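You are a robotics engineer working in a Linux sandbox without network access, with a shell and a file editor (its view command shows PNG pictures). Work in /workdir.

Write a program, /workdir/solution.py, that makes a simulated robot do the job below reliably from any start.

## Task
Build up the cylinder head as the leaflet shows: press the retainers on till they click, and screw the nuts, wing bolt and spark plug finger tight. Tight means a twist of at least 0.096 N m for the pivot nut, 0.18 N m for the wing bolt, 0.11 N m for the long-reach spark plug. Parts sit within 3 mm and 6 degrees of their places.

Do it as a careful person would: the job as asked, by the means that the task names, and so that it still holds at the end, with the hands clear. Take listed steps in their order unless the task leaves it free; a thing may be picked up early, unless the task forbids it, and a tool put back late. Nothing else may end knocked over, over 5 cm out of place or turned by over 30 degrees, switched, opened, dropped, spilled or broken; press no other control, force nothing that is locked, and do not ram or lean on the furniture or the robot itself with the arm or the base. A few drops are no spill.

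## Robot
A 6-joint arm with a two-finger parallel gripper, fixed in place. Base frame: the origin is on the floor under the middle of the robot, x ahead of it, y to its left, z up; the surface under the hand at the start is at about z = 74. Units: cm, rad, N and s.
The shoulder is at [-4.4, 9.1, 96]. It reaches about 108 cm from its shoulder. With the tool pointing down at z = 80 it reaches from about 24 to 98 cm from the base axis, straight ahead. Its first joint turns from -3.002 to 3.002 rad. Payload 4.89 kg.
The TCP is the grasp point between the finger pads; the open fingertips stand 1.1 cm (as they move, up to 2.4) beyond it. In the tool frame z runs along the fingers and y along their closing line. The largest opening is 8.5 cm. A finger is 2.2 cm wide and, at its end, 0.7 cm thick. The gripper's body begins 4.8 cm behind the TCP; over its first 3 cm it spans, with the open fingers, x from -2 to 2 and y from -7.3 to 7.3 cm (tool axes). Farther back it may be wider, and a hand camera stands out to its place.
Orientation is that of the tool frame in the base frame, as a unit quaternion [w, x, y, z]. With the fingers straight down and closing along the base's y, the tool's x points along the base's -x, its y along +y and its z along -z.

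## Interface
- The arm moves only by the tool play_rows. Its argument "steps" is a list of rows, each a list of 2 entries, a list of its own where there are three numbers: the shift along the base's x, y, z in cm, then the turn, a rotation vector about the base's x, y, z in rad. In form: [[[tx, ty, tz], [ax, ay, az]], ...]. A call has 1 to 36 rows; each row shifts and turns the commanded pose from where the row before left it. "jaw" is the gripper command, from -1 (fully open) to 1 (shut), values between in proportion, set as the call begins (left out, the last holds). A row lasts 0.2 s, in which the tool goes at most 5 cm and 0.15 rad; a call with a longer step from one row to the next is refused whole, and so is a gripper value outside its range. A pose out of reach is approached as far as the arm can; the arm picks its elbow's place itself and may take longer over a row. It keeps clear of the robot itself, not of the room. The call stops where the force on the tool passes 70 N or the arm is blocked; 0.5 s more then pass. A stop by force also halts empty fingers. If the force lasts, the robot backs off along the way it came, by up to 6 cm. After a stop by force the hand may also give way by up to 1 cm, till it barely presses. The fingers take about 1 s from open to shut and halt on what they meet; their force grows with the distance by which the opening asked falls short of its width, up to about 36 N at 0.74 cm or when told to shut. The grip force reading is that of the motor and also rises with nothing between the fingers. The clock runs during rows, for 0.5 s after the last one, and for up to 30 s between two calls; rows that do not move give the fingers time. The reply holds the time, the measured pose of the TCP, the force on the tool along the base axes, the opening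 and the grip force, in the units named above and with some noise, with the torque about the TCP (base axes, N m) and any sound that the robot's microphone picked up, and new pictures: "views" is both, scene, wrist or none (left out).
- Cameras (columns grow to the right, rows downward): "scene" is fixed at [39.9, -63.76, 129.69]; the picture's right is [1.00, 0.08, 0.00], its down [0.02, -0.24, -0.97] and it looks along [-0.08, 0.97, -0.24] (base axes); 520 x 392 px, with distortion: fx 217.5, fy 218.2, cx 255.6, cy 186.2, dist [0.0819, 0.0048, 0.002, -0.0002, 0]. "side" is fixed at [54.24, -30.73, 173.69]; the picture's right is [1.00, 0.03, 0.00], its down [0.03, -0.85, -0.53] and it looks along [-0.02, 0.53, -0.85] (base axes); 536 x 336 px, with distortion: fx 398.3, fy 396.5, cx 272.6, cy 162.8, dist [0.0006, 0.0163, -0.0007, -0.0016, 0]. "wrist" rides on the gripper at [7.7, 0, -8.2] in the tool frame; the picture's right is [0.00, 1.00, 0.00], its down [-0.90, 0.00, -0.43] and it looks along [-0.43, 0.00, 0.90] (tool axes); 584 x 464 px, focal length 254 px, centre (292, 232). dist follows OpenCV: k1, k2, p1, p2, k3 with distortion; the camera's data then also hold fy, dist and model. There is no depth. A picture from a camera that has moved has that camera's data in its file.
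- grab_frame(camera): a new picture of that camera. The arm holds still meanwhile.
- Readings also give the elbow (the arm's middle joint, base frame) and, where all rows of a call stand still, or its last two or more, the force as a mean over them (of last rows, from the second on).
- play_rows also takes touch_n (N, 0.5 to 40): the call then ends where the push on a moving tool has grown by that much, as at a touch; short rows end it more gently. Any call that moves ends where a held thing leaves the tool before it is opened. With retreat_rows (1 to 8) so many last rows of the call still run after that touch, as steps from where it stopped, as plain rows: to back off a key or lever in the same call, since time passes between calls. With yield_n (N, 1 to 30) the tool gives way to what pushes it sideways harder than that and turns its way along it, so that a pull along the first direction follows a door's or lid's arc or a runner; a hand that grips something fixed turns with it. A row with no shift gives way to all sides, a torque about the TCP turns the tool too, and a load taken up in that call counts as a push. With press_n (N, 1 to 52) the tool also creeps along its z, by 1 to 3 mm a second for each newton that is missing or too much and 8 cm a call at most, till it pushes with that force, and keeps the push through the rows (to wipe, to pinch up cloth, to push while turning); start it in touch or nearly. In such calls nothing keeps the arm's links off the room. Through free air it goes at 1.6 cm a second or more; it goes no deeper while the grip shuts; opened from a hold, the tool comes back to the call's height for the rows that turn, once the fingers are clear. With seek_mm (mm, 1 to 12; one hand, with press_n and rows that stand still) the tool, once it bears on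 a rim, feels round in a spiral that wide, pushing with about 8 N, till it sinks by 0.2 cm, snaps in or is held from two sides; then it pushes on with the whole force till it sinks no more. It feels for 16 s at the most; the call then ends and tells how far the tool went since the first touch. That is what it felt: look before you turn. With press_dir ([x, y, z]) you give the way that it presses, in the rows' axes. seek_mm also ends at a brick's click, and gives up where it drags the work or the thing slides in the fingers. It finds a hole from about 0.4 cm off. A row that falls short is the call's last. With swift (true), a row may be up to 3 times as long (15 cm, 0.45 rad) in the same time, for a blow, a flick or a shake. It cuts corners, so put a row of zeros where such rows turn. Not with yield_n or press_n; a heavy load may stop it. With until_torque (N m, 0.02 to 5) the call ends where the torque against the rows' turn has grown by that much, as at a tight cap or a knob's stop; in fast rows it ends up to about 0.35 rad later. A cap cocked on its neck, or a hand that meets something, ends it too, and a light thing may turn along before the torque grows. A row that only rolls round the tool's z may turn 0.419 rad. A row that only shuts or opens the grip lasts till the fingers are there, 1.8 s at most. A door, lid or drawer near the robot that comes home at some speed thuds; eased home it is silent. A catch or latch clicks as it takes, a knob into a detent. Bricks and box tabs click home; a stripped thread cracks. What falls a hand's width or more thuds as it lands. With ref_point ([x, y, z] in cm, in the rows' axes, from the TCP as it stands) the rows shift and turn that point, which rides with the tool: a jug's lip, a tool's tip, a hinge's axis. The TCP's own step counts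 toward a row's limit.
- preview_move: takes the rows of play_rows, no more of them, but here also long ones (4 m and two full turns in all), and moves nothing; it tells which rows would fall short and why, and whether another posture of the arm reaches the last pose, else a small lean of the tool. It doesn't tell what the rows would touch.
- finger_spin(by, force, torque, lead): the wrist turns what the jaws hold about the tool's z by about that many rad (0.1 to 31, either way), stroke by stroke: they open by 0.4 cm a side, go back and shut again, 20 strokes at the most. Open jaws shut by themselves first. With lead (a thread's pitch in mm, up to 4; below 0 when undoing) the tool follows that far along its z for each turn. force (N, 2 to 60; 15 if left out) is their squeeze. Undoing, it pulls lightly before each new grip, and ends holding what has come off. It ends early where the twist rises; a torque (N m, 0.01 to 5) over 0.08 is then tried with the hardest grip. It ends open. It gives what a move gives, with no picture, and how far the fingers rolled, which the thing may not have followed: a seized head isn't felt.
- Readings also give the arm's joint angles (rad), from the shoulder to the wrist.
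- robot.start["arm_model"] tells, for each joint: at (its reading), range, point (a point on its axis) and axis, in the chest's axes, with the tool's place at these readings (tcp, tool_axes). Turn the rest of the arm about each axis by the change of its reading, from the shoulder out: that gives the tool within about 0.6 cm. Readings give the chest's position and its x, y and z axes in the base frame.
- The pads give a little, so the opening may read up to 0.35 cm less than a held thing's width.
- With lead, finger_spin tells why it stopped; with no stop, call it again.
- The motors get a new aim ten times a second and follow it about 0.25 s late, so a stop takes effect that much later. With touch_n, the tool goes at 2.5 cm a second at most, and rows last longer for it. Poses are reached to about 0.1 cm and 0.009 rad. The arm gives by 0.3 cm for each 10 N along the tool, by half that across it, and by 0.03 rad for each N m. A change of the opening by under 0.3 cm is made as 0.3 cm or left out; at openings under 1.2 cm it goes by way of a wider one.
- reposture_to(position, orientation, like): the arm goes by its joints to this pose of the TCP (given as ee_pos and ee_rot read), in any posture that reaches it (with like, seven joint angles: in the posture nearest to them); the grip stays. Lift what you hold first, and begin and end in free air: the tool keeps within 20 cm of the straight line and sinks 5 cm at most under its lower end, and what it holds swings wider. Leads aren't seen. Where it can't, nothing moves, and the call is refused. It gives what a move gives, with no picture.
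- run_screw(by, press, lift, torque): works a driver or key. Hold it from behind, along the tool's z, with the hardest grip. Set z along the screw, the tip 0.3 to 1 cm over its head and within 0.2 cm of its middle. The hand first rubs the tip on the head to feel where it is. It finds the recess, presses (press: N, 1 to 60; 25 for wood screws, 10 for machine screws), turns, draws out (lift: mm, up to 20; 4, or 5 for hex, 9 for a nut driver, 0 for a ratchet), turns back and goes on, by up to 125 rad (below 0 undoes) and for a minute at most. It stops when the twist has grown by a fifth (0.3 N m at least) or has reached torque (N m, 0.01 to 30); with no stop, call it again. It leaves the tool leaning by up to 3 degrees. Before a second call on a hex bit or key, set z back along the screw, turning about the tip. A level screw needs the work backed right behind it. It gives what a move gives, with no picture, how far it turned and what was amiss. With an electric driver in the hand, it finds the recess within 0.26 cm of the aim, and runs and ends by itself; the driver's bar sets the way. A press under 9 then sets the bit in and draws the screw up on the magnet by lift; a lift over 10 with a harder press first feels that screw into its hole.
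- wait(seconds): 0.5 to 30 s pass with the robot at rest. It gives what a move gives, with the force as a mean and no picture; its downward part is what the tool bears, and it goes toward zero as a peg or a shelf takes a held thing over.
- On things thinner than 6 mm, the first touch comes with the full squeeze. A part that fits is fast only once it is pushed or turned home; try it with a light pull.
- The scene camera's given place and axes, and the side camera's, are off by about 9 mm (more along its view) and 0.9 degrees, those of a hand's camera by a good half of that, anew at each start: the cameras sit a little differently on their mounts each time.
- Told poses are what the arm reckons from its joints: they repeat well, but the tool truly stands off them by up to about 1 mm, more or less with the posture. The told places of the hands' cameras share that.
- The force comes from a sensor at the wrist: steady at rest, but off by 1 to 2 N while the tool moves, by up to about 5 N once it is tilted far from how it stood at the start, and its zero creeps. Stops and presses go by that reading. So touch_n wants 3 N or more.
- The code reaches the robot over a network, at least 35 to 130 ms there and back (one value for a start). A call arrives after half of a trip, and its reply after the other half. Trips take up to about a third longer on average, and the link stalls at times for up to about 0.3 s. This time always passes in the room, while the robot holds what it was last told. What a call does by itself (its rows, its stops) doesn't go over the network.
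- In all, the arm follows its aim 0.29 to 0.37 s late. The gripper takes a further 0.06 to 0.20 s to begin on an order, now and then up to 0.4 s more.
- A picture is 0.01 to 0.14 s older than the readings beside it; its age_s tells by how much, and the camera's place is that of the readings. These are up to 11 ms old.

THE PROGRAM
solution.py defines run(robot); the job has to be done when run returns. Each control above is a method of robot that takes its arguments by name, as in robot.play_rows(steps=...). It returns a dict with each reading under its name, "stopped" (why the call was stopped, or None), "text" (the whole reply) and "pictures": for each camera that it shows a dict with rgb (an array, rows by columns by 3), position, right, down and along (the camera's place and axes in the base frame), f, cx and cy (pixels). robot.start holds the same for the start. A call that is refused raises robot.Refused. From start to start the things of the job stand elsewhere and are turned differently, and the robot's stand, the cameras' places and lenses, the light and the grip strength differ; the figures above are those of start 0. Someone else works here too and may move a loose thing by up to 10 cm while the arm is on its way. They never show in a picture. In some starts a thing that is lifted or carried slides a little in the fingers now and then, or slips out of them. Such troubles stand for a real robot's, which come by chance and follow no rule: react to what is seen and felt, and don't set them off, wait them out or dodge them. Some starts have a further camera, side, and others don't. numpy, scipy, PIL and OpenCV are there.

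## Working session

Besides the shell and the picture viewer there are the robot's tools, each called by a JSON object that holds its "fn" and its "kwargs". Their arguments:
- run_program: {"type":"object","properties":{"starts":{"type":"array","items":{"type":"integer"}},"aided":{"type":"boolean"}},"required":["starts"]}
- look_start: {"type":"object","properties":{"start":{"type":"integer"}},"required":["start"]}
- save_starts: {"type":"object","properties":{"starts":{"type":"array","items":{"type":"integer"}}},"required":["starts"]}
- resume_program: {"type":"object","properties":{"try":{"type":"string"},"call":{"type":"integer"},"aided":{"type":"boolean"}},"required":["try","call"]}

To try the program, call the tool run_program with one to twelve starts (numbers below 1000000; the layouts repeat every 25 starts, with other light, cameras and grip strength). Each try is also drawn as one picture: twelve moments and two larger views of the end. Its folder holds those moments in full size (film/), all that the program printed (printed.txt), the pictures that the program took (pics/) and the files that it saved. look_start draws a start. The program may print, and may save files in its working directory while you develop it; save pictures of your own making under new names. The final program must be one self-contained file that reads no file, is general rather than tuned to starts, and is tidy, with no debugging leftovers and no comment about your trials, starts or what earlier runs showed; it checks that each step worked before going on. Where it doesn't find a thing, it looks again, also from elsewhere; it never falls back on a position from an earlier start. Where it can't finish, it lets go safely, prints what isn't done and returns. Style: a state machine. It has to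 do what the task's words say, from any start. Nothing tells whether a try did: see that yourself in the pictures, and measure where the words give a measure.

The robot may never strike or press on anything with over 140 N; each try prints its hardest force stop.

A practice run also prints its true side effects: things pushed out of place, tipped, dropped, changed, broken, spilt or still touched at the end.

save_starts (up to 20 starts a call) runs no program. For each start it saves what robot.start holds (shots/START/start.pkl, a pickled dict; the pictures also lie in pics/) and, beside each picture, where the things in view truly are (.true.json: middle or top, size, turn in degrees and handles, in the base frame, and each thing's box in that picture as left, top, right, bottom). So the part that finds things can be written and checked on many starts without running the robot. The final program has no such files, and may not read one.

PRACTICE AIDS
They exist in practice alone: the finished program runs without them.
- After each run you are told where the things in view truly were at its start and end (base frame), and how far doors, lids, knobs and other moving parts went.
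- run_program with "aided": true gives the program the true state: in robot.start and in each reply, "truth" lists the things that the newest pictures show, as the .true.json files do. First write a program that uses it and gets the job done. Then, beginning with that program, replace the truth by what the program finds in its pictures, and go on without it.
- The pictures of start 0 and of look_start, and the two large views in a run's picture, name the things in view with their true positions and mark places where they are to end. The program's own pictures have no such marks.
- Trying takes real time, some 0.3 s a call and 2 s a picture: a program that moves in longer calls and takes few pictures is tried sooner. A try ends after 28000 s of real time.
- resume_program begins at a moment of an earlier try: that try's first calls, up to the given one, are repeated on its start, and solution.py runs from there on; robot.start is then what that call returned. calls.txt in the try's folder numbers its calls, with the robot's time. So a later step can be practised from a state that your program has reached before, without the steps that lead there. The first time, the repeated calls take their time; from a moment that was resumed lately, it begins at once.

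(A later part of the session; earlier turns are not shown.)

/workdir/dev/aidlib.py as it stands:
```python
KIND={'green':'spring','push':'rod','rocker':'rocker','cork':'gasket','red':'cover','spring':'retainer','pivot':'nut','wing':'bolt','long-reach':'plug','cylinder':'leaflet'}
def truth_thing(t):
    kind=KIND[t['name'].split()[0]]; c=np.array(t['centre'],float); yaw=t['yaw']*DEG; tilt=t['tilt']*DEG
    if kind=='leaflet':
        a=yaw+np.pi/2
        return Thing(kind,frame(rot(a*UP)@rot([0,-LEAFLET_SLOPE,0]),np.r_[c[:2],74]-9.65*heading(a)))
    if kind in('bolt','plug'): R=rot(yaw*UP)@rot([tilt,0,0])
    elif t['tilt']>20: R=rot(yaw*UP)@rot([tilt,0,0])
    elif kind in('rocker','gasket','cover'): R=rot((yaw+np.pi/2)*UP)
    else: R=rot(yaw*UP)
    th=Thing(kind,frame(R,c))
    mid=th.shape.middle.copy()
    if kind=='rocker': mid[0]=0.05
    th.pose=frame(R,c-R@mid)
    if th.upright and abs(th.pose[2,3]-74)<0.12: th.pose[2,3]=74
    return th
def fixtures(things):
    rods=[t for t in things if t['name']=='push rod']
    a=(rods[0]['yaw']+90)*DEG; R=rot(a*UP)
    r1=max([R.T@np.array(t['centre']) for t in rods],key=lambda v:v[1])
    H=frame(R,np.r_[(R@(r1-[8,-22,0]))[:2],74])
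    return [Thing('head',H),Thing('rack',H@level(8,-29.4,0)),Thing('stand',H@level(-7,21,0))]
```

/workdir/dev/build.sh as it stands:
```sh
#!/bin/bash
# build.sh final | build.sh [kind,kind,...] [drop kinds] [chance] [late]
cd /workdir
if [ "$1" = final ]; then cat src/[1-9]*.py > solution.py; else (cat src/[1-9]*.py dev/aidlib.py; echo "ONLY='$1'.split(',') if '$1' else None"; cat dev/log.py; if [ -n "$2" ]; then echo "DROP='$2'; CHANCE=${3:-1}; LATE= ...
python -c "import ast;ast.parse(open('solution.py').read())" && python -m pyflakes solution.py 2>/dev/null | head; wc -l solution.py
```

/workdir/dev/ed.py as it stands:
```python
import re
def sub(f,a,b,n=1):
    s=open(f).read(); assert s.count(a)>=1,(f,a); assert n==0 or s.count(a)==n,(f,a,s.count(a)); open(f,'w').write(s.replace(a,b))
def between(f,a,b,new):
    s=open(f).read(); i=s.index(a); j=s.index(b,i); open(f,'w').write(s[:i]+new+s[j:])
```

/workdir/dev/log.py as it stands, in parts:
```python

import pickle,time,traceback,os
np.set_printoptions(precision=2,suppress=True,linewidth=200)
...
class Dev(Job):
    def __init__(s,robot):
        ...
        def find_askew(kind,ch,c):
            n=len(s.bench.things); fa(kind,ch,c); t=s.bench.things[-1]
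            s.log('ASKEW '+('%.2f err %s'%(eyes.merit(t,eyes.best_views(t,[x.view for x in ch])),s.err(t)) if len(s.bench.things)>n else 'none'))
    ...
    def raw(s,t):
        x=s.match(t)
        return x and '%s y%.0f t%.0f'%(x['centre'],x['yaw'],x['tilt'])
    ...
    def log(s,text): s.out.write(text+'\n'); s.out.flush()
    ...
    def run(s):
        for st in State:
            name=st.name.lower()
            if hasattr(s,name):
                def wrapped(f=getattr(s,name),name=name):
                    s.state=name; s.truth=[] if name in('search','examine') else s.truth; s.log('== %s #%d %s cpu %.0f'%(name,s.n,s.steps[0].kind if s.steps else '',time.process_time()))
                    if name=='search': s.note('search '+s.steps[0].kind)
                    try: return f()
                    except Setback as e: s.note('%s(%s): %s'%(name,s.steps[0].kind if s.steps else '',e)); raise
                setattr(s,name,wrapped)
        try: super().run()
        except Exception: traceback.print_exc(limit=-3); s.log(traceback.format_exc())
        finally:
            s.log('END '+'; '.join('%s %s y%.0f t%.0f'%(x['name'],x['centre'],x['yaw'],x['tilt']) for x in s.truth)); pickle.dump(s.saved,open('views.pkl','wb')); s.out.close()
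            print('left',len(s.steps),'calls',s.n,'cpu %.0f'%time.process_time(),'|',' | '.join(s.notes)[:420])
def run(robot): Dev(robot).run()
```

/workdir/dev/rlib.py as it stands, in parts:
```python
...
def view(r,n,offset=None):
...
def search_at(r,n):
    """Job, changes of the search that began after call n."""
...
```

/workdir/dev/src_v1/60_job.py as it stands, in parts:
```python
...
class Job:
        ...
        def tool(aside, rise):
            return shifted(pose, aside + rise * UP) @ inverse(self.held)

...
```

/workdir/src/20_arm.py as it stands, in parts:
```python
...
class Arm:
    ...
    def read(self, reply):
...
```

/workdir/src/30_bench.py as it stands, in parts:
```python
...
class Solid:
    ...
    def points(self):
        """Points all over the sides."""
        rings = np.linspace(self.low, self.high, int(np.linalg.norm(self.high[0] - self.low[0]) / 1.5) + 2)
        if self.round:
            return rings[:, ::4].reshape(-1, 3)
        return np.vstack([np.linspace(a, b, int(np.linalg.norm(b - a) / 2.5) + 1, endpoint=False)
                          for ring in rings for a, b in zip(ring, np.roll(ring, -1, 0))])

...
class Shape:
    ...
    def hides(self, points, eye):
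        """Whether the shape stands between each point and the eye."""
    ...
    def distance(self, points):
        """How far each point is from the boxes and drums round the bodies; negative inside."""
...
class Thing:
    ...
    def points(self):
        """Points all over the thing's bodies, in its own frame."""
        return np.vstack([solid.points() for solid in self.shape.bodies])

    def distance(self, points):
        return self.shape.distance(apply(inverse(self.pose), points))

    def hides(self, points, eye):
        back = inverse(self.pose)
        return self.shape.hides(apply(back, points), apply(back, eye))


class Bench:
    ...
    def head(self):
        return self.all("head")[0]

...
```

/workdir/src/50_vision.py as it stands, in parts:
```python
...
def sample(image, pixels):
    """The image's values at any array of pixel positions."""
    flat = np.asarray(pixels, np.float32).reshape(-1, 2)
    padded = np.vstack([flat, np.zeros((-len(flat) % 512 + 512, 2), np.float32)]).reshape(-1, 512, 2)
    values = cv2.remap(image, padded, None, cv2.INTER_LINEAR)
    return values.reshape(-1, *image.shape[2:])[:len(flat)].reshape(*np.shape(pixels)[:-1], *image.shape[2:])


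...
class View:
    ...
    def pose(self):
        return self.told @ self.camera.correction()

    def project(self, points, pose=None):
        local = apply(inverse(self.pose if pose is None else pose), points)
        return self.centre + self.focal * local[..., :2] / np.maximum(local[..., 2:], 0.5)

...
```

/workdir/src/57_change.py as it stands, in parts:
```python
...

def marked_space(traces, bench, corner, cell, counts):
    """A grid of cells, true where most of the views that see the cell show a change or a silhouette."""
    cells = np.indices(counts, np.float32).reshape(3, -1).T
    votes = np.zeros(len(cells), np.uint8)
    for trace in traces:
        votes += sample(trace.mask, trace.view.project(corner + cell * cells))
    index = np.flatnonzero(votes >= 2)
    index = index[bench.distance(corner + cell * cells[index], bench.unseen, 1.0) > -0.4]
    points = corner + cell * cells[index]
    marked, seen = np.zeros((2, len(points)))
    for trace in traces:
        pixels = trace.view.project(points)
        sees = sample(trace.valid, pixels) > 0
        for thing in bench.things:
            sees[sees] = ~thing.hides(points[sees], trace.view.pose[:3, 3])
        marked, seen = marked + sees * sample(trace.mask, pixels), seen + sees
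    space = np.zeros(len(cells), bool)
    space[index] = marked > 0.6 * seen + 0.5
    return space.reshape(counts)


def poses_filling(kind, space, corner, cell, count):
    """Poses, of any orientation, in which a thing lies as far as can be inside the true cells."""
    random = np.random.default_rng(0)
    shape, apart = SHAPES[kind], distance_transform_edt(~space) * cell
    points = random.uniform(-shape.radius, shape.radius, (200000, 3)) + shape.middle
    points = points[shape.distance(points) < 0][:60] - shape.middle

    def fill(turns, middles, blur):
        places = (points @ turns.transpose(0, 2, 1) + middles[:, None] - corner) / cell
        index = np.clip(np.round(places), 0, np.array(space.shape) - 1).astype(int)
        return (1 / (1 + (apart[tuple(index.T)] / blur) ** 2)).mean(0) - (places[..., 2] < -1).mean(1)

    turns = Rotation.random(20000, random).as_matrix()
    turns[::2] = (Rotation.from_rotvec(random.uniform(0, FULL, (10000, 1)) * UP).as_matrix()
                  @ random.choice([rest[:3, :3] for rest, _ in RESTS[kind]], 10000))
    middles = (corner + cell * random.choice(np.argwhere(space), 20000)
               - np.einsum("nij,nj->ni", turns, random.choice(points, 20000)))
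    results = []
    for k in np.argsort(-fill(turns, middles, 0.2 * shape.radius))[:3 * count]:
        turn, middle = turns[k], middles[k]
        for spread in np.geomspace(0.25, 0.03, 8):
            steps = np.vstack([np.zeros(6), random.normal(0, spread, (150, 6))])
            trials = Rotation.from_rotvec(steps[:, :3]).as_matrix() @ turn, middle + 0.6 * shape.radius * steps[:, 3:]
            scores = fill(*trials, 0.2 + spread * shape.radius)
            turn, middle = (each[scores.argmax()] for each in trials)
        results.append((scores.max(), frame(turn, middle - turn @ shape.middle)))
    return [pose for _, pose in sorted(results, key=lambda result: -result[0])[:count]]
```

{"fn": "run_program", "kwargs": {"starts": [1000,1001,1002,1003,1004,1006,1008,1010,1011,1013,1014,1015], "aided": true}}

```text
start 1000: the program ran to its end; ended at 2285 s after 929 calls; force stops 0; side effects: none; picture: runs/046_start1000/film.png
truly, at the start (base frame, cm): green valve spring middle [75.7, 4.5, 75.2], turned 123.0 degrees; push rod middle [75.0, 29.7, 79.2], turned -45.0 degrees; rocker arm middle [62.8, 48.8, 74.7], turned -51.0 degrees; green valve spring middle [35.9, 28.8, 75.2], turned -144.0 degrees; push rod middle [78.1, 26.5, 79.2], turned -45.0 degrees; rocker arm middle [68.6, 42.4, 74.7], turned 113.0 degrees; cork cover gasket middle [33.3, 50.0, 75.5], turned -46.0 degrees; red rocker cover middle [39.6, 67.1, 78.0], turned 28.0 degrees; spring retainer middle [66.8, 20.0, 74.5], turned -3.0 degrees; pivot nut middle [68.6, 26.3, 74.6], turned 177.0 degrees; spring retainer middle [65.8, 30.2, 74.5], turned -15.0 degrees; pivot nut middle [72.4, 22.2, 74.6], turned -101.0 degrees; wing bolt middle [90.0, 22.8, 74.7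], turned 177.0 degrees; long-reach spark plug middle [81.7, 6.2, 75.0], turned -138.0 degrees
truly, at the end (base frame, cm): green valve spring middle [53.8, 43.3, 85.2], turned -178.0 degrees; push rod middle [53.9, 36.1, 82.7], turned -13.0 degrees; rocker arm middle [55.6, 37.8, 88.3], turned -44.0 degrees; green valve spring middle [57.4, 39.6, 85.2], turned -148.0 degrees; push rod middle [50.2, 39.7, 82.7], turned -15.0 degrees; rocker arm middle [51.9, 41.4, 88.3], turned -44.0 degrees; cork cover gasket middle [53.7, 39.5, 84.1], turned -45.0 degrees; red rocker cover middle [53.7, 39.6, 88.3], turned -45.0 degrees; spring retainer middle [53.7, 43.3, 86.7], turned 4.0 degrees; pivot nut middle [55.6, 37.8, 89.6], turned -169.0 degrees; pivot nut middle [51.9, 41.4, 89.6], turned 16.0 degrees; wing bolt middle [53.7, 39.6, 89.6], turned -53.0 degrees; long-reach spark plug middle [60.1, 33.2, 84.6], turned 164.0 degrees; cylinder head leaflet middle [76.7, 57.1, 87.3], turned -45.0 degrees
left 0 calls 929 cpu 137 | #196 fetch(rod): part slipped out of fingers | #198 search rod | #327 put(rocker): part slipped out of fingers | #329 search rocker | #779 fasten(bolt): part slipped out of fingers | #789 check(bolt): wing bolt is not fast

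start 1001: the program ran to its end; ended at 2470 s after 1023 calls; force stops 0; side effects: none; picture: runs/046_start1001/film.png
truly, at the start (base frame, cm): green valve spring middle [59.6, -33.2, 75.2], turned -158.0 degrees; push rod middle [79.0, -42.0, 79.2], turned -90.0 degrees; rocker arm middle [64.6, -39.5, 74.7], turned 96.0 degrees; green valve spring middle [60.5, -45.9, 75.2], turned 30.0 degrees; push rod middle [79.0, -46.5, 79.2], turned -90.0 degrees; rocker arm middle [86.0, -55.4, 74.7], turned 4.0 degrees; cork cover gasket middle [64.0, 1.0, 75.5], turned -90.0 degrees; red rocker cover middle [81.7, 6.2, 78.0], turned 118.0 degrees; spring retainer middle [50.5, -29.9, 74.5], turned -67.0 degrees; pivot nut middle [62.0, -57.7, 74.6], turned 73.0 degrees; spring retainer middle [87.3, -45.1, 74.5], turned 55.0 degrees; pivot nut middle [71.6, -38.6, 74.6], turned 125.0 degrees; wing bolt middle [79.8, -23.0, 74.7], turned -6.0 degrees; long-reach spark plug middle [78.6, -62.1, 75.0], turned -106.0 degrees
truly, at the end (base frame, cm): green valve spring middle [73.6, -22.7, 85.2], turned -143.0 degrees; push rod middle [68.6, -22.6, 82.7], turned -61.0 degrees; rocker arm middle [71.0, -22.6, 88.3], turned -90.0 degrees; green valve spring middle [73.6, -17.5, 85.2], turned 90.0 degrees; push rod middle [68.6, -17.4, 82.7], turned -61.0 degrees; rocker arm middle [71.0, -17.5, 88.3], turned -90.0 degrees; cork cover gasket middle [71.0, -20.1, 84.1], turned -90.0 degrees; red rocker cover middle [71.0, -20.0, 88.3], turned 91.0 degrees; spring retainer middle [73.6, -22.6, 86.7], turned -66.0 degrees; pivot nut middle [71.0, -17.4, 89.6], turned 60.0 degrees; spring retainer middle [73.6, -17.4, 86.7], turned -170.0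 degrees; pivot nut middle [71.0, -22.6, 89.6], turned 120.0 degrees; wing bolt middle [71.0, -20.0, 89.6], turned 15.0 degrees; long-reach spark plug middle [71.0, -29.0, 84.6], turned 120.0 degrees; cylinder head leaflet middle [100.9, -22.0, 87.3], turned -90.0 degrees
left 0 calls 1023 cpu 151 | bolt/seat 53 calls | #662 put(bolt): wing bolt did not go into its place | bolt/seat 53 calls | #717 put(bolt): wing bolt did not go into its place | bolt/rack 20 calls | #743 search bolt

start 1002: the program did not end by itself; ended at 870 s after 317 calls; force stops 0; side effects: none; picture: runs/046_start1002/film.png
truly, at the start (base frame, cm): green valve spring middle [79.4, -42.8, 75.2], turned 48.0 degrees; push rod middle [69.0, -27.0, 79.2], turned -90.0 degrees; rocker arm middle [45.3, -17.0, 74.7], turned 118.0 degrees; green valve spring middle [73.1, -4.9, 75.2], turned -130.0 degrees; push rod middle [69.0, -31.5, 79.2], turned -90.0 degrees; rocker arm middle [61.2, -24.1, 74.7], turned 93.0 degrees; cork cover gasket middle [54.0, 16.0, 75.5], turned -90.0 degrees; red rocker cover middle [76.7, 23.7, 78.0], turned 103.0 degrees; spring retainer middle [53.5, -22.0, 74.5], turned 133.0 degrees; pivot nut middle [51.0, -31.7, 74.6], turned -88.0 degrees; spring retainer middle [58.0, -38.1, 74.5], turned -149.0 degrees; pivot nut middle [36.8, -19.2, 74.6], turned 73.0 degrees; wing bolt middle [58.0, -59.2, 74.7], turned -139.0 degrees; long-reach spark plug middle [46.1, -45.9, 75.0], turned -77.0 degrees
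truly, at the end (base frame, cm): green valve spring middle [63.6, -2.4, 85.2], turned 92.0 degrees; push rod middle [58.6, -7.5, 82.7], turned -74.0 degrees; rocker arm middle [46.6, -10.6, 74.7], turned 114.0 degrees; green valve spring middle [63.6, -7.6, 85.2], turned -86.0 degrees; push rod middle [58.6, -2.3, 82.7], turned -61.0 degrees; rocker arm middle [61.0, -7.6, 88.3], turned -91.0 degrees; cork cover gasket middle [54.0, 16.0, 75.5], turned -90.0 degrees; red rocker cover middle [76.7, 23.7, 78.0], turned 103.0 degrees; spring retainer middle [63.6, -7.6, 86.7], turned 132.0 degrees; pivot nut middle [51.0, -31.7, 74.6], turned -88.0 degrees; spring retainer middle [63.6, -2.4, 86.7], turned -134.0 degrees; pivot nut middle [36.8, -19.2, 74.6], turned 73.0 degrees; wing bolt middle [58.0, -59.2, 74.7], turned -139.0 degrees; long-reach spark plug middle [46.1, -45.9, 75.0], turned -77.0 degrees; cylinder head leaflet middle [88.5, -10.0, 87.3], turned -85.0 degrees

start 1003: the program ran to its end; ended at 1801 s after 762 calls; force stops 0; side effects: none; picture: runs/046_start1003/film.png
truly, at the start (base frame, cm): green valve spring middle [39.8, -5.4, 75.2], turned 104.0 degrees; push rod middle [69.0, -32.0, 79.2], turned -90.0 degrees; rocker arm middle [41.6, -38.1, 74.7], turned -180.0 degrees; green valve spring middle [51.5, -22.4, 75.2], turned 40.0 degrees; push rod middle [69.0, -36.5, 79.2], turned -90.0 degrees; rocker arm middle [74.9, -47.4, 74.7], turned -139.0 degrees; cork cover gasket middle [54.3, 11.0, 75.5], turned -90.0 degrees; red rocker cover middle [72.6, 14.1, 78.0], turned 128.0 degrees; spring retainer middle [54.0, -55.0, 74.5], turned -94.0 degrees; pivot nut middle [48.1, -9.2, 74.6], turned -81.0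 degrees; spring retainer middle [42.7, -16.4, 74.5], turned 36.0 degrees; pivot nut middle [58.5, -39.2, 74.6], turned -91.0 degrees; wing bolt middle [44.2, -49.3, 74.7], turned -150.0 degrees; long-reach spark plug middle [67.9, -14.7, 75.8], turned -175.0 degrees; cylinder head leaflet middle [88.0, -19.2, 87.3], turned -88.0 degrees
truly, at the end (base frame, cm): green valve spring middle [63.6, -7.4, 85.2], turned 134.0 degrees; push rod middle [58.6, -12.5, 82.7], turned -60.0 degrees; rocker arm middle [61.0, -12.5, 88.3], turned -90.0 degrees; green valve spring middle [63.7, -12.5, 85.2], turned 40.0 degrees; push rod middle [58.6, -7.4, 82.7], turned -61.0 degrees; rocker arm middle [61.0, -7.4, 88.3], turned -89.0 degrees; cork cover gasket middle [61.0, -10.0, 84.1], turned 90.0 degrees; red rocker cover middle [61.0, -10.0, 88.3], turned 90.0 degrees; spring retainer middle [63.6, -7.4, 86.7], turned -64.0 degrees; pivot nut middle [61.0, -12.6, 89.6], turned -39.0 degrees; spring retainer middle [63.6, -12.6, 86.7], turned 40.0 degrees; pivot nut middle [61.0, -7.4, 89.6], turned 25.0 degrees; wing bolt middle [61.0, -10.0, 89.6], turned -167.0 degrees; long-reach spark plug middle [61.0, -19.0, 84.6], turned 120.0 degrees; cylinder head leaflet middle [88.0, -19.2, 87.3], turned -88.0 degrees
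left 0 calls 762 cpu 89 |

start 1004: the program ran to its end; ended at 1878 s after 834 calls; force stops 0; side effects: none; picture: runs/046_start1004/film.png
truly, at the start (base frame, cm): green valve spring middle [50.0, 64.5, 75.2], turned 147.0 degrees; push rod middle [64.3, 40.3, 79.2], turned -45.0 degrees; rocker arm middle [68.2, 21.9, 74.7], turned 65.0 degrees; green valve spring middle [59.9, 46.2, 75.2], turned 112.0 degrees; push rod middle [67.5, 37.1, 79.2], turned -45.0 degrees; rocker arm middle [41.3, 30.7, 74.7], turned -103.0 degrees; cork cover gasket middle [23.3, 60.1, 75.5], turned -45.0 degrees; red rocker cover middle [35.4, 69.7, 78.0], turned 25.0 degrees; spring retainer middle [51.9, 25.4, 74.5], turned -97.0 degrees; pivot nut middle [70.0, 14.6, 74.6], turned -90.0 degrees; spring retainer middle [62.6, 27.5, 74.5], turned -71.0 degrees; pivot nut middle [80.1, 41.9, 74.6], turned -135.0 degrees; wing bolt middle [55.4, 36.6, 74.7], turned 125.0 degrees; long-reach spark plug middle [66.6, 32.6, 75.0], turned 35.0 degrees
truly, at the end (base frame, cm): green valve spring middle [46.9, 50.2, 85.2], turned 162.0 degrees; push rod middle [43.3, 46.7, 82.7], turned -30.0 degrees; rocker arm middle [41.3, 52.1, 88.3], turned -46.0 degrees; green valve spring middle [43.1, 53.9, 85.2], turned 158.0 degrees; push rod middle [39.5, 50.3, 82.7], turned -30.0 degrees; rocker arm middle [45.0, 48.4, 88.3], turned -45.0 degrees; cork cover gasket middle [43.1, 50.2, 84.1], turned -45.0 degrees; red rocker cover middle [43.1, 50.2, 88.3], turned -45.0 degrees; spring retainer middle [46.8, 50.2, 86.7], turned -82.0 degrees; pivot nut middle [41.3, 52.0, 89.6], turned -45.0 degrees; spring retainer middle [43.1, 53.9, 86.7], turned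 -57.0 degrees; pivot nut middle [45.0, 48.4, 89.6], turned -105.0 degrees; wing bolt middle [43.1, 50.2, 89.6], turned 145.0 degrees; long-reach spark plug middle [49.5, 43.8, 84.6], turned 165.0 degrees; cylinder head leaflet middle [65.7, 69.9, 87.3], turned -45.0 degrees
left 0 calls 834 cpu 85 |

start 1006: the program ran to its end; ended at 1914 s after 809 calls; force stops 0; side effects: none; picture: runs/046_start1006/film.png
truly, at the start (base frame, cm): green valve spring middle [72.3, 23.7, 75.2], turned -1.0 degrees; push rod middle [75.0, 36.8, 79.2], turned -45.0 degrees; rocker arm middle [45.7, 37.5, 74.7], turned 4.0 degrees; green valve spring middle [83.1, 13.6, 75.2], turned -58.0 degrees; push rod middle [78.1, 33.6, 79.2], turned -45.0 degrees; rocker arm middle [96.1, 26.7, 74.7], turned 164.0 degrees; cork cover gasket middle [33.9, 56.6, 75.5], turned -45.0 degrees; red rocker cover middle [48.8, 65.3, 78.0], turned -151.0 degrees; spring retainer middle [71.8, 49.7, 74.5], turned -34.0 degrees; pivot nut middle [64.9, 35.9, 74.6], turned 39.0 degrees; spring retainer middle [89.3, 37.2, 74.5], turned -104.0 degrees; pivot nut middle [66.5, 3.7, 74.6], turned -130.0 degrees; wing bolt middle [63.4, 26.6, 74.7], turned -63.0 degrees; long-reach spark plug middle [63.2, 11.2, 75.0], turned 128.0 degrees
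truly, at the end (base frame, cm): green valve spring middle [57.4, 46.6, 85.2], turned 14.0 degrees; push rod middle [53.9, 43.1, 82.7], turned -30.0 degrees; rocker arm middle [55.6, 44.8, 88.3], turned -46.0 degrees; green valve spring middle [53.8, 50.3, 85.2], turned -13.0 degrees; push rod middle [50.2, 46.9, 82.7], turned -30.0 degrees; rocker arm middle [51.9, 48.5, 88.3], turned -45.0 degrees; cork cover gasket middle [53.7, 46.6, 84.1], turned -45.0 degrees; red rocker cover middle [53.8, 46.7, 88.3], turned 135.0 degrees; spring retainer middle [57.4, 46.7, 86.7], turned -169.0 degrees; pivot nut middle [55.6, 44.8, 89.6], turned 18.0 degrees; spring retainer middle [53.7, 50.3, 86.7], turned -105.0 degrees; pivot nut middle [51.9, 48.5, 89.6], turned -37.0 degrees; wing bolt middle [53.7, 46.7, 89.6], turned 31.0 degrees; long-reach spark plug middle [60.1, 40.3, 84.6], turned 164.0 degrees; cylinder head leaflet middle [75.4, 65.4, 87.3], turned -44.0 degrees
left 0 calls 809 cpu 95 | #121 fetch(retainer): fingers did not close on spring retainer | #131 search retainer

start 1008: the program ran to its end; ended at 1852 s after 761 calls; force stops 0; side effects: none; picture: runs/046_start1008/film.png
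truly, at the start (base frame, cm): green valve spring middle [41.3, -13.7, 75.2], turned -154.0 degrees; push rod middle [69.0, -32.0, 79.2], turned -90.0 degrees; rocker arm middle [74.5, -54.5, 74.7], turned -31.0 degrees; green valve spring middle [74.9, -47.4, 75.2], turned -18.0 degrees; push rod middle [69.0, -36.5, 79.2], turned -90.0 degrees; rocker arm middle [45.1, -5.9, 74.7], turned 10.0 degrees; cork cover gasket middle [54.0, 11.0, 75.5], turned -90.0 degrees; red rocker cover middle [70.9, 16.1, 78.0], turned 129.0 degrees; spring retainer middle [58.5, -30.8, 74.5], turned -117.0 degrees; pivot nut middle [52.1, -32.3, 74.6], turned -86.0 degrees; spring retainer middle [77.1, -32.0, 74.5], turned -46.0 degrees; pivot nut middle [48.4, -34.2, 74.6], turned 153.0 degrees; wing bolt middle [74.6, -8.6, 74.7], turned 33.0 degrees; long-reach spark plug middle [60.0, -48.4, 75.0], turned 23.0 degrees
truly, at the end (base frame, cm): green valve spring middle [63.7, -12.5, 85.2], turned -139.0 degrees; push rod middle [58.6, -12.6, 82.7], turned -60.0 degrees; rocker arm middle [61.0, -7.3, 88.3], turned -91.0 degrees; green valve spring middle [63.7, -7.4, 85.2], turned 27.0 degrees; push rod middle [58.6, -7.4, 82.7], turned -60.0 degrees; rocker arm middle [61.0, -12.6, 88.3], turned -90.0 degrees; cork cover gasket middle [61.0, -10.0, 84.1], turned 90.0 degrees; red rocker cover middle [61.0, -10.0, 88.3], turned 90.0 degrees; spring retainer middle [63.6, -12.6, 86.7], turned -116.0 degrees; pivot nut middle [61.0, -12.6, 89.6], turned -40.0 degrees; spring retainer middle [63.6, -7.4, 86.7], turned -31.0 degrees; pivot nut middle [61.0, -7.4, 89.6], turned -93.0 degrees; wing bolt middle [61.0, -10.0, 89.6], turned 72.0 degrees; long-reach spark plug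 middle [61.0, -19.0, 84.6], turned 122.0 degrees; cylinder head leaflet middle [90.9, -12.0, 87.3], turned -90.0 degrees
left 0 calls 761 cpu 80 |

start 1010: the program ran to its end; ended at 1792 s after 780 calls; force stops 0; side effects: none; picture: runs/046_start1010/film.png
truly, at the start (base frame, cm): green valve spring middle [44.1, -30.3, 75.2], turned -43.0 degrees; push rod middle [69.0, -27.0, 79.2], turned -90.0 degrees; rocker arm middle [70.0, -21.5, 74.7], turned -71.0 degrees; green valve spring middle [77.9, -39.8, 75.2], turned -163.0 degrees; push rod middle [69.0, -31.5, 79.2], turned -90.0 degrees; rocker arm middle [38.3, -16.8, 74.7], turned -34.0 degrees; cork cover gasket middle [54.0, 16.0, 75.5], turned -90.0 degrees; red rocker cover middle [68.8, 17.4, 78.0], turned 37.0 degrees; spring retainer middle [84.1, -37.0, 74.5], turned -38.0 degrees; pivot nut middle [44.2, -15.5, 74.6], turned 95.0 degrees; spring retainer middle [76.0, -34.7, 74.5], turned 104.0 degrees; pivot nut middle [54.5, -27.2, 74.6], turned 84.0 degrees; wing bolt middle [59.6, -28.8, 74.7], turned 6.0 degrees; long-reach spark plug middle [51.6, -16.7, 75.0], turned 31.0 degrees
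truly, at the end (base frame, cm): green valve spring middle [63.6, -7.6, 85.2], turned -28.0 degrees; push rod middle [58.6, -7.6, 82.7], turned -75.0 degrees; rocker arm middle [61.0, -7.5, 88.3], turned -89.0 degrees; green valve spring middle [63.7, -2.4, 85.2], turned -119.0 degrees; push rod middle [58.6, -2.3, 82.7], turned -60.0 degrees; rocker arm middle [60.9, -2.4, 88.3], turned -90.0 degrees; cork cover gasket middle [61.0, -5.0, 84.1], turned -90.0 degrees; red rocker cover middle [61.0, -5.0, 88.3], turned -90.0 degrees; spring retainer middle [63.6, -2.4, 86.7], turned -23.0 degrees; pivot nut middle [61.0, -7.6, 89.6], turned 146.0 degrees; spring retainer middle [63.6, -7.6, 86.7], turned 92.0 degrees; pivot nut middle [61.0, -2.4, 89.6], turned 151.0 degrees; wing bolt middle [61.0, -5.0, 89.6], turned 6.0 degrees; long-reach spark plug middle [61.0, -14.0, 84.6], turned 179.0 degrees; cylinder head leaflet middle [90.9, -7.0, 87.3], turned -90.0 degrees
left 0 calls 780 cpu 90 |

start 1011: the program ran to its end; ended at 1723 s after 728 calls; force stops 0; side effects: none; picture: runs/046_start1011/film.png
truly, at the start (base frame, cm): green valve spring middle [57.1, -38.2, 75.2], turned -125.0 degrees; push rod middle [69.0, -32.0, 79.2], turned -90.0 degrees; rocker arm middle [81.7, -49.0, 74.7], turned -121.0 degrees; green valve spring middle [35.6, -43.3, 75.2], turned 38.0 degrees; push rod middle [69.0, -36.5, 79.2], turned -90.0 degrees; rocker arm middle [75.3, -17.4, 74.7], turned -60.0 degrees; cork cover gasket middle [54.0, 11.0, 75.5], turned -90.0 degrees; red rocker cover middle [70.0, 5.5, 78.0], turned 60.0 degrees; spring retainer middle [83.2, -37.3, 74.5], turned -128.0 degrees; pivot nut middle [55.1, -27.5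, 74.6], turned 1.0 degrees; spring retainer middle [74.4, -30.4, 74.5], turned 41.0 degrees; pivot nut middle [68.0, -24.9, 74.6], turned -72.0 degrees; wing bolt middle [60.6, -59.7, 74.7], turned 151.0 degrees; long-reach spark plug middle [43.8, -27.2, 75.0], turned 24.0 degrees
truly, at the end (base frame, cm): green valve spring middle [63.6, -12.6, 85.2], turned -110.0 degrees; push rod middle [58.6, -12.6, 82.7], turned -60.0 degrees; rocker arm middle [61.0, -7.4, 88.3], turned -90.0 degrees; green valve spring middle [63.6, -7.4, 85.2], turned 114.0 degrees; push rod middle [58.6, -7.3, 82.7], turned -60.0 degrees; rocker arm middle [60.9, -12.6, 88.3], turned -90.0 degrees; cork cover gasket middle [60.9, -10.1, 84.1], turned -90.0 degrees; red rocker cover middle [61.0, -10.0, 88.3], turned 90.0 degrees; spring retainer middle [63.6, -7.4, 86.7], turned -67.0 degrees; pivot nut middle [61.0, -7.4, 89.6], turned 75.0 degrees; spring retainer middle [63.6, -12.6, 86.7], turned 42.0 degrees; pivot nut middle [61.0, -12.6, 89.6], turned -60.0 degrees; wing bolt middle [61.0, -10.0, 89.6], turned 10.0 degrees; long-reach spark plug middle [61.0, -19.0, 84.6], turned 121.0 degrees; cylinder head leaflet middle [90.9, -12.0, 87.3], turned -90.0 degrees
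left 0 calls 728 cpu 85 |

start 1013: the program did not end by itself; ended at 789 s after 288 calls; force stops 0; side effects: none; picture: runs/046_start1013/film.png
truly, at the start (base frame, cm): green valve spring middle [73.9, 16.1, 75.2], turned 147.0 degrees; push rod middle [82.0, 29.7, 79.2], turned -45.0 degrees; rocker arm middle [61.7, 56.6, 74.7], turned 26.0 degrees; green valve spring middle [53.8, 18.7, 75.2], turned -151.0 degrees; push rod middle [85.2, 26.5, 79.2], turned -45.0 degrees; rocker arm middle [60.2, 12.8, 74.7], turned 12.0 degrees; cork cover gasket middle [41.0, 49.5, 75.5], turned -45.0 degrees; red rocker cover middle [47.2, 28.4, 78.0], turned -99.0 degrees; spring retainer middle [86.2, -0.6, 74.5], turned -100.0 degrees; pivot nut middle [91.6, 27.0, 74.6], turned 146.0 degrees; spring retainer middle [79.0, 5.0, 74.5], turned -25.0 degrees; pivot nut middle [85.7, 10.1, 74.6], turned -144.0 degrees; wing bolt middle [80.1, 39.2, 74.7], turned 1.0 degrees; long-reach spark plug middle [61.2, 22.8, 75.0], turned -172.0 degrees
truly, at the end (base frame, cm): green valve spring middle [60.9, 43.3, 85.2], turned -167.0 degrees; push rod middle [60.9, 36.1, 82.7], turned -15.0 degrees; rocker arm middle [61.3, 56.8, 74.7], turned 43.0 degrees; green valve spring middle [64.5, 39.6, 85.2], turned -106.0 degrees; push rod middle [57.3, 39.7, 82.7], turned -16.0 degrees; rocker arm middle [60.2, 12.8, 74.7], turned 12.0 degrees; cork cover gasket middle [41.0, 49.5, 75.5], turned -45.0 degrees; red rocker cover middle [47.2, 28.4, 78.0], turned -99.0 degrees; spring retainer middle [60.8, 43.3, 86.7], turned -70.0 degrees; pivot nut middle [91.6, 27.0, 74.6], turned 146.0 degrees; spring retainer middle [64.5, 39.6, 86.7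], turned -2.0 degrees; pivot nut middle [85.7, 10.1, 74.6], turned -144.0 degrees; wing bolt middle [80.1, 39.2, 74.7], turned 1.0 degrees; long-reach spark plug middle [61.2, 22.8, 75.0], turned -172.0 degrees; cylinder head leaflet middle [83.3, 59.3, 87.3], turned -45.0 degrees

start 1014: the program ran to its end; ended at 2179 s after 895 calls; force stops 0; side effects: none; picture: runs/046_start1014/film.png
truly, at the start (base frame, cm): green valve spring middle [56.4, 27.7, 75.2], turned -66.0 degrees; push rod middle [64.3, 40.3, 79.2], turned -45.0 degrees; rocker arm middle [32.3, 34.7, 74.7], turned -133.0 degrees; green valve spring middle [34.5, 26.5, 75.2], turned 62.0 degrees; push rod middle [67.5, 37.1, 79.2], turned -45.0 degrees; rocker arm middle [79.7, 14.5, 74.7], turned 8.0 degrees; cork cover gasket middle [23.7, 60.2, 75.5], turned -37.0 degrees; red rocker cover middle [30.0, 83.0, 78.0], turned 67.0 degrees; spring retainer middle [65.6, 25.2, 74.5], turned -14.0 degrees; pivot nut middle [59.0, 54.8, 74.6], turned -76.0 degrees; spring retainer middle [44.6, 28.5, 74.5], turned 81.0 degrees; pivot nut middle [75.9, 38.2, 74.6], turned 6.0 degrees; wing bolt middle [47.1, 69.8, 74.7], turned 14.0 degrees; long-reach spark plug middle [78.1, 11.4, 75.0], turned 11.0 degrees
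truly, at the end (base frame, cm): green valve spring middle [43.2, 53.9, 85.2], turned 66.0 degrees; push rod middle [43.3, 46.6, 82.7], turned -30.0 degrees; rocker arm middle [45.0, 48.3, 88.3], turned -45.0 degrees; green valve spring middle [46.8, 50.2, 85.2], turned 64.0 degrees; push rod middle [39.6, 50.4, 82.7], turned 33.0 degrees; rocker arm middle [41.3, 52.0, 88.3], turned -44.0 degrees; cork cover gasket middle [43.1, 50.1, 84.1], turned -45.0 degrees; red rocker cover middle [43.1, 50.3, 88.3], turned -45.0 degrees; spring retainer middle [43.1, 53.9, 86.7], turned 16.0 degrees; pivot nut middle [45.0, 48.4, 89.6], turned -33.0 degrees; spring retainer middle [46.8, 50.2, 86.7], turned 96.0 degrees; pivot nut middle [41.3, 52.0, 89.6], turned 91.0 degrees; wing bolt middle [43.1, 50.2, 89.6], turned 124.0 degrees; long-reach spark plug middle [49.5, 43.8, 84.6], turned 165.0 degrees; cylinder head leaflet middle [65.7, 69.9, 87.3], turned -45.0 degrees
left 0 calls 895 cpu 121 | #99 put(spring): part slipped out of fingers | #101 search spring | #279 put(rod): part slipped out of fingers | #281 search rod | bolt/seat 13 calls | #700 put(bolt): part slipped out of fingers | #710 check(bolt): wing bolt is not fast

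start 1015: the program ran to its end; ended at 1935 s after 803 calls; force stops 0; side effects: none; picture: runs/046_start1015/film.png
truly, at the start (base frame, cm): green valve spring middle [73.6, -3.2, 75.2], turned 50.0 degrees; push rod middle [69.0, -32.0, 79.2], turned -90.0 degrees; rocker arm middle [50.9, -16.8, 74.7], turned -139.0 degrees; green valve spring middle [42.4, -7.0, 75.2], turned -125.0 degrees; push rod middle [69.0, -36.5, 79.2], turned -90.0 degrees; rocker arm middle [55.1, -43.5, 74.7], turned -43.0 degrees; cork cover gasket middle [54.0, 11.0, 75.5], turned -90.0 degrees; red rocker cover middle [70.4, 9.5, 78.0], turned -146.0 degrees; spring retainer middle [73.4, -11.3, 74.5], turned 62.0 degrees; pivot nut middle [62.9, -50.6, 74.6], turned -153.0 degrees; spring retainer middle [77.0, -48.4, 74.5], turned -159.0 degrees; pivot nut middle [63.3, -25.6, 74.6], turned -125.0 degrees; wing bolt middle [49.4, -52.4, 74.7], turned 52.0 degrees; long-reach spark plug middle [41.7, -42.1, 75.0], turned 52.0 degrees
truly, at the end (base frame, cm): green valve spring middle [63.6, -12.5, 85.2], turned 50.0 degrees; push rod middle [58.6, -12.6, 82.7], turned -61.0 degrees; rocker arm middle [61.0, -12.6, 88.3], turned -90.0 degrees; green valve spring middle [63.6, -7.4, 85.2], turned 128.0 degrees; push rod middle [58.6, -7.4, 82.7], turned -60.0 degrees; rocker arm middle [61.0, -7.4, 88.3], turned -91.0 degrees; cork cover gasket middle [61.0, -10.0, 84.1], turned -90.0 degrees; red rocker cover middle [60.9, -9.9, 88.3], turned 90.0 degrees; spring retainer middle [63.6, -12.6, 86.7], turned -29.0 degrees; pivot nut middle [61.0, -7.4, 89.6], turned -33.0 degrees; spring retainer middle [63.6, -7.4, 86.7], turned -145.0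 degrees; pivot nut middle [61.0, -12.6, 89.6], turned -160.0 degrees; wing bolt middle [61.0, -10.0, 89.6], turned 7.0 degrees; long-reach spark plug middle [61.0, -19.0, 84.6], turned 121.0 degrees; cylinder head leaflet middle [90.9, -12.0, 87.3], turned -90.0 degrees
left 0 calls 803 cpu 97 | #96 fetch(spring): fingers did not close on valve spring | #106 search spring | bolt/seat 13 calls
```

```bash
cd /workdir; for r in 1002 1013; do echo == $r; ls -la runs/046_start$r | tail -7 | awk '{print $5,$9}' | tr '\n' ' '; cat runs/046_start$r/printed.txt | tail -5; grep -v "^    #" runs/046_start$r/log.txt | tail -6 | cut -c1-160; tail -2 runs/046_start$r/log.txt | cut -c1-160; tail -2 runs/046_start$r/calls.txt; done; free -m; cat /sys/fs/cgroup/memory.max /sys/fs/cgroup/memory.peak /sys/fs/cgroup/memory.events 2>/dev/null; dmesg 2>/dev/null | tail -3
```

```text
== 1002
6818 calls.txt 4096 film 1359814 film.png 33321 log.txt 12288 pics 0 printed.txt 124757 solution.py NOTE fetch(rocker): the fingers did not close on the rocker arm
== recover #264 rocker cpu 56
== examine #266 rocker cpu 56
IDENT #274 0.00  err (-1.48,-6.39,-0.06) tilt 0/0
== search #274 rocker cpu 57
NOTE search rocker
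== search #274 rocker cpu 57
NOTE search rocker
316 869.3 s play_rows
317 870.2 s play_rows
== 1013
6180 calls.txt 4096 film 1545069 film.png 29552 log.txt 12288 pics 0 printed.txt 124757 solution.py PLAN rocker -> seat hold 0 tilt 0 open 3.5 cost 0.0 cpu 0.0
NOTE fetch(rocker): the part slipped out of the fingers
== recover #244 rocker cpu 50
== recover #244 rocker cpu 50
== search #246 rocker cpu 50
NOTE search rocker
== search #246 rocker cpu 50
NOTE search rocker
287 788.3 s play_rows
288 789.2 s play_rows
               total        used        free      shared  buff/cache   available
Mem:            3984         387        3304          13         534        3596
Swap:              0           0           0
```

```bash
cd /workdir; cat > /tmp/s.py <<'E'
exec(open('dev/rlib.py').read())
import resource,re
for r in sys.argv[1:]:
  for n,kind in re.findall(r'== search #(\d+) (\w+)',open('runs/%s/log.txt'%r).read())[:2]:
    J,C=search_at(r,int(n)); b=J.bench
    if not C: continue
    centre=C[0].raw.tool[:3,3]*0+b.head.middle; cell, counts = 0.35, (150, 150, 80)
    corner = np.r_[centre[:2] - cell * counts[0] / 2, b.table + 0.15]
    cells = np.indices(counts, np.float32).reshape(3, -1).T
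    votes=sum(sample(c.mask,c.view.project(corner+cell*cells)) for c in C)
    m0=resource.getrusage(0).ru_maxrss//1024; t0=time.time()
    space = marked_space(C, b, corner, cell, counts)
    print(r,n,kind,len(C),'candidates',(votes>=2).sum(),'space',space.sum(),'rss',m0,resource.getrusage(0).ru_maxrss//1024,'%.0fs'%(time.time()-t0),len(b.head.shape.normals),flush=True)
E
(ulimit -v 6000000; python /tmp/s.py 046_start1006 046_start1015 046_start1000 046_start1014 2>&1 | tail -8)
```

```text
046_start1006 131 retainer 21 candidates 17383 space 634 rss 621 674 3s 348
046_start1015 106 spring 21 candidates 17145 space 929 rss 918 925 3s 348
046_start1000 198 rod 21 candidates 17177 space 269 rss 939 939 2s 348
046_start1000 329 rocker 21 candidates 38308 space 2449 rss 939 1209 5s 348
046_start1014 101 spring 21 candidates 10979 space 864 rss 1209 1209 2s 348
046_start1014 281 rod 21 candidates 14650 space 401 rss 1209 1209 3s 348
```

```bash
cd /workdir; cat > /tmp/e.py <<'E'
exec(open('dev/ed.py').read())
between('src/57_change.py',"    cells = np.indices(counts","def poses_filling",'''    def marked(points):
        shown, seen = np.zeros((2, len(points)))
        for trace in traces:
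            pixels = trace.view.project(points)
            sees = sample(trace.valid, pixels) > 0
            for thing in bench.things:
                sees[sees] = ~thing.hides(points[sees], trace.view.pose[:3, 3])
            shown, seen = shown + sees * sample(trace.mask, pixels), seen + sees
        return (shown > 0.6 * seen + 0.5) & (bench.distance(points, bench.unseen, 1.0) > -0.4)

    cells = corner + cell * np.indices(counts, np.float32).reshape(3, -1).T
    votes = np.concatenate([sum(sample(trace.mask, trace.view.project(batch)) for trace in traces)
                            for batch in batches(cells)])
    space = np.zeros(len(cells), bool)
    for index in batches(np.flatnonzero(votes >= 2)):
        space[index] = marked(cells[index])
    return space.reshape(counts)


''')
sub('src/57_change.py',"def marked_space(",'''def batches(array, size=4000):
    """The array in pieces that are small enough to work on at once."""
    return [array[first:first + size] for first in range(0, len(array), size)]


def marked_space(''')
sub('dev/log.py',"'== %s #%d %s cpu %.0f'%(name,s.n,s.steps[0].kind if s.steps else '',time.process_time())","'== %s #%d %s cpu %.0f rss %d'%(name,s.n,s.steps[0].kind if s.steps else '',time.process_time(),resource.getrusage(0).ru_maxrss//1024)")
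sub('dev/log.py',"import pickle,time,traceback,os","import pickle,time,traceback,os,resource")
sub('dev/log.py',"'cpu %.0f'%time.process_time(),","'cpu %.0f'%time.process_time(),'rss',resource.getrusage(0).ru_maxrss//1024,")
sub('dev/log.py',"            n=len(s.bench.things); fa(kind,ch,c);","            s.log('MASKS '+' '.join('%.0f'%(100*x.mask.mean()) for x in ch)); pickle.dump(s.saved,open('views.pkl','wb'))\n            n=len(s.bench.things); fa(kind,ch,c);")
E
python /tmp/e.py; python /tmp/s.py 046_start1000; dev/build.sh spring,retainer,rod,rocker; grep -h "^INS bolt\|^HAND bolt\|^PLAN bolt\|NOTE.*bolt\|^INSP cover\|^INSP bolt\|^CONF bolt" runs/046_start1001/log.txt | cut -c1-190
```

```text
046_start1000 198 rod 21 candidates 17177 space 269 rss 631 631 2s 348
046_start1000 329 rocker 21 candidates 38308 space 2449 rss 804 804 5s 348
2436 solution.py
INSP cover like 0.84 off(0.05,0.00,-0.10) rot(0.12,-0.25,-0.18) err (0.09,0.01,-0.10) tilt 0/0 truth [71.0, -20.0, 88.3] y90 t0
CONF bolt True like 0.63 moved(-0.01,-0.02,0.00) err (0.12,0.09,-0.04) tilt 85/85
PLAN bolt -> table hold 3 tilt 22 open 1.4 cost 6.1 cpu 0.7
CONF bolt True like 0.57 moved(-0.01,0.00,0.00) err (0.11,0.10,-0.04) tilt 85/85
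PLAN bolt -> table hold 3 tilt 22 open 1.4 cost 6.1 cpu 0.8
HAND bolt change(0.01,0.01,0.02) rot(-0.01,0.01,0.05) prior-err (0.12,-0.02,-0.03) tilt 85/85 err (0.13,-0.01,-0.01) tilt 85/85
INS bolt table calls 4 d(-0.03,0.05,-0.14)
PLAN bolt -> rack hold 2 tilt 45 open 2.2 cost 0.0 cpu 0.2
CONF bolt True like 0.61 moved(-0.00,0.01,-0.00) err (-0.04,-0.04,-0.03) tilt 85/85
PLAN bolt -> rack hold 2 tilt 45 open 2.2 cost 0.0 cpu 0.2
HAND bolt change(-0.17,0.02,-0.12) rot(-0.10,-0.37,0.09) prior-err (0.09,-0.00,0.04) tilt 0/0 err (-0.05,0.00,-0.11) tilt 1/0
INS bolt rack calls 4 d(-0.02,-0.02,0.11)
CONF bolt True like 0.53 moved(0.25,0.24,0.01) err (0.07,0.04,0.06) tilt 4/4
PLAN bolt -> seat hold 0 tilt 0 open 5.2 cost 0.0 cpu 0.1
CONF bolt True like 0.41 moved(0.00,0.01,-0.00) err (0.07,0.05,0.06) tilt 4/4
PLAN bolt -> seat hold 0 tilt 0 open 5.2 cost 0.0 cpu 0.1
HAND bolt change(0.04,0.01,0.02) rot(-0.06,0.00,-0.02) prior-err (-0.05,0.27,-0.06) tilt 0/4 err (-0.01,0.27,-0.03) tilt 0/4
INS bolt seat calls 53 d(0.51,-0.28,7.87)
NOTE put(bolt): the wing bolt did not go into its place
HAND bolt change(0.02,0.02,0.02) rot(-0.05,-0.03,-0.02) prior-err (-0.21,0.37,0.01) tilt 0/5 err (-0.19,0.39,0.03) tilt 0/5
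INS bolt seat calls 53 d(0.45,-0.22,7.75)
NOTE put(bolt): the wing bolt did not go into its place
HAND bolt change(0.01,-0.01,0.02) rot(0.01,-0.04,0.00) prior-err (-0.61,0.38,0.16) tilt 1/11 err (-0.60,0.37,0.18) tilt 1/11
INS bolt rack calls 20 d(-0.11,-0.09,-0.57)
CONF bolt False like 0.16 moved(-0.12,0.24,-0.05) err (2.50,0.03,1.80) tilt 3/72
NOTE search bolt
PLAN bolt -> table hold 1 tilt 0 open 5.2 cost 1.3 cpu 1.1
CONF bolt True like 0.58 moved(0.02,-0.01,-0.01) err (0.05,-0.01,-0.15) tilt 69/72
PLAN bolt -> table hold 1 tilt 0 open 5.2 cost 1.2 cpu 1.0
HAND bolt change(0.04,0.09,0.02) rot(-0.10,0.05,0.25) prior-err (-0.00,-0.08,0.19) tilt 85/88 err (0.04,-0.01,0.22) tilt 85/88
INS bolt table calls 4 d(0.02,-0.01,0.34)
PLAN bolt -> seat hold 1 tilt 45 open 5.2 cost 0.0 cpu 0.1
CONF bolt True like 0.71 moved(0.00,0.03,-0.00) err (-0.08,-0.01,-0.03) tilt 85/85
PLAN bolt -> seat hold 1 tilt 45 open 5.2 cost 0.0 cpu 0.1
HAND bolt change(0.03,0.10,0.02) rot(-0.27,-0.02,0.23) prior-err (0.10,0.02,0.02) tilt 0/1 err (0.13,0.09,0.05) tilt 1/1
INS bolt seat calls 5 d(0.03,-0.07,-0.10)
INSP bolt like 0.58 off(-0.01,-0.01,-0.08) rot(-0.10,-0.02,14.79) err (0.06,0.00,-0.09) tilt 0/0 truth [71.0, -20.0, 89.6] y15 t0
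```

{"fn": "run_program", "kwargs": {"starts": [1002,1013], "aided": true}}

```text
start 1002: the program ran to its end; ended at 782 s after 283 calls; force stops 0; side effects: none; picture: runs/047_start1002/film.png
truly, at the start (base frame, cm): green valve spring middle [79.4, -42.8, 75.2], turned 48.0 degrees; push rod middle [69.0, -27.0, 79.2], turned -90.0 degrees; rocker arm middle [45.3, -17.0, 74.7], turned 118.0 degrees; green valve spring middle [73.1, -4.9, 75.2], turned -130.0 degrees; push rod middle [69.0, -31.5, 79.2], turned -90.0 degrees; rocker arm middle [61.2, -24.1, 74.7], turned 93.0 degrees; cork cover gasket middle [54.0, 16.0, 75.5], turned -90.0 degrees; red rocker cover middle [76.7, 23.7, 78.0], turned 103.0 degrees; spring retainer middle [53.5, -22.0, 74.5], turned 133.0 degrees; pivot nut middle [51.0, -31.7, 74.6], turned -88.0 degrees; spring retainer middle [58.0, -38.1, 74.5], turned -149.0 degrees; pivot nut middle [36.8, -19.2, 74.6], turned 73.0 degrees; wing bolt middle [58.0, -59.2, 74.7], turned -139.0 degrees; long-reach spark plug middle [46.1, -45.9, 75.0], turned -77.0 degrees
truly, at the end (base frame, cm): green valve spring middle [63.6, -2.4, 85.2], turned 91.0 degrees; push rod middle [58.6, -7.5, 82.7], turned -74.0 degrees; rocker arm middle [60.9, -2.4, 88.3], turned -90.0 degrees; green valve spring middle [63.6, -7.6, 85.2], turned -86.0 degrees; push rod middle [58.6, -2.4, 82.7], turned -60.0 degrees; rocker arm middle [60.9, -7.5, 88.3], turned -90.0 degrees; cork cover gasket middle [54.0, 16.0, 75.5], turned -90.0 degrees; red rocker cover middle [76.7, 23.7, 78.0], turned 103.0 degrees; spring retainer middle [63.6, -7.6, 86.7], turned 132.0 degrees; pivot nut middle [51.0, -31.7, 74.6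], turned -88.0 degrees; spring retainer middle [63.6, -2.4, 86.7], turned -134.0 degrees; pivot nut middle [36.8, -19.2, 74.6], turned 73.0 degrees; wing bolt middle [58.0, -59.2, 74.7], turned -139.0 degrees; long-reach spark plug middle [46.1, -45.9, 75.0], turned -77.0 degrees; cylinder head leaflet middle [88.5, -10.0, 87.3], turned -85.0 degrees
left 0 calls 283 cpu 50 rss 439 |

start 1013: the program ran to its end; ended at 1025 s after 378 calls; force stops 0; side effects: none; picture: runs/047_start1013/film.png
truly, at the start (base frame, cm): green valve spring middle [73.9, 16.1, 75.2], turned 147.0 degrees; push rod middle [82.0, 29.7, 79.2], turned -45.0 degrees; rocker arm middle [61.7, 56.6, 74.7], turned 26.0 degrees; green valve spring middle [53.8, 18.7, 75.2], turned -151.0 degrees; push rod middle [85.2, 26.5, 79.2], turned -45.0 degrees; rocker arm middle [60.2, 12.8, 74.7], turned 12.0 degrees; cork cover gasket middle [41.0, 49.5, 75.5], turned -45.0 degrees; red rocker cover middle [47.2, 28.4, 78.0], turned -99.0 degrees; spring retainer middle [86.2, -0.6, 74.5], turned -100.0 degrees; pivot nut middle [91.6, 27.0, 74.6], turned 146.0 degrees; spring retainer middle [79.0, 5.0, 74.5], turned -25.0 degrees; pivot nut middle [85.7, 10.1, 74.6], turned -144.0 degrees; wing bolt middle [80.1, 39.2, 74.7], turned 1.0 degrees; long-reach spark plug middle [61.2, 22.8, 75.0], turned -172.0 degrees
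truly, at the end (base frame, cm): green valve spring middle [60.8, 43.3, 85.2], turned 178.0 degrees; push rod middle [60.9, 36.1, 82.7], turned -15.0 degrees; rocker arm middle [62.7, 37.8, 88.3], turned -45.0 degrees; green valve spring middle [64.5, 39.5, 85.2], turned 106.0 degrees; push rod middle [57.3, 39.8, 82.7], turned -16.0 degrees; rocker arm middle [59.0, 41.4, 88.3], turned -45.0 degrees; cork cover gasket middle [41.0, 49.5, 75.5], turned -45.0 degrees; red rocker cover middle [47.2, 28.4, 78.0], turned -99.0 degrees; spring retainer middle [60.8, 43.3, 86.7], turned -71.0 degrees; pivot nut middle [91.6, 27.0, 74.6], turned 146.0 degrees; spring retainer middle [64.5, 39.6, 86.7], turned 5.0 degrees; pivot nut middle [85.7, 10.1, 74.6], turned -144.0 degrees; wing bolt middle [80.1, 39.2, 74.7], turned 1.0 degrees; long-reach spark plug middle [61.2, 22.8, 75.0], turned -172.0 degrees; cylinder head leaflet middle [83.3, 59.3, 87.3], turned -45.0 degrees
left 0 calls 378 cpu 62 rss 573 | #72 fetch(spring): fingers did not close on valve spring | #82 search spring | #350 check(rocker): rocker arm does not sit right
```

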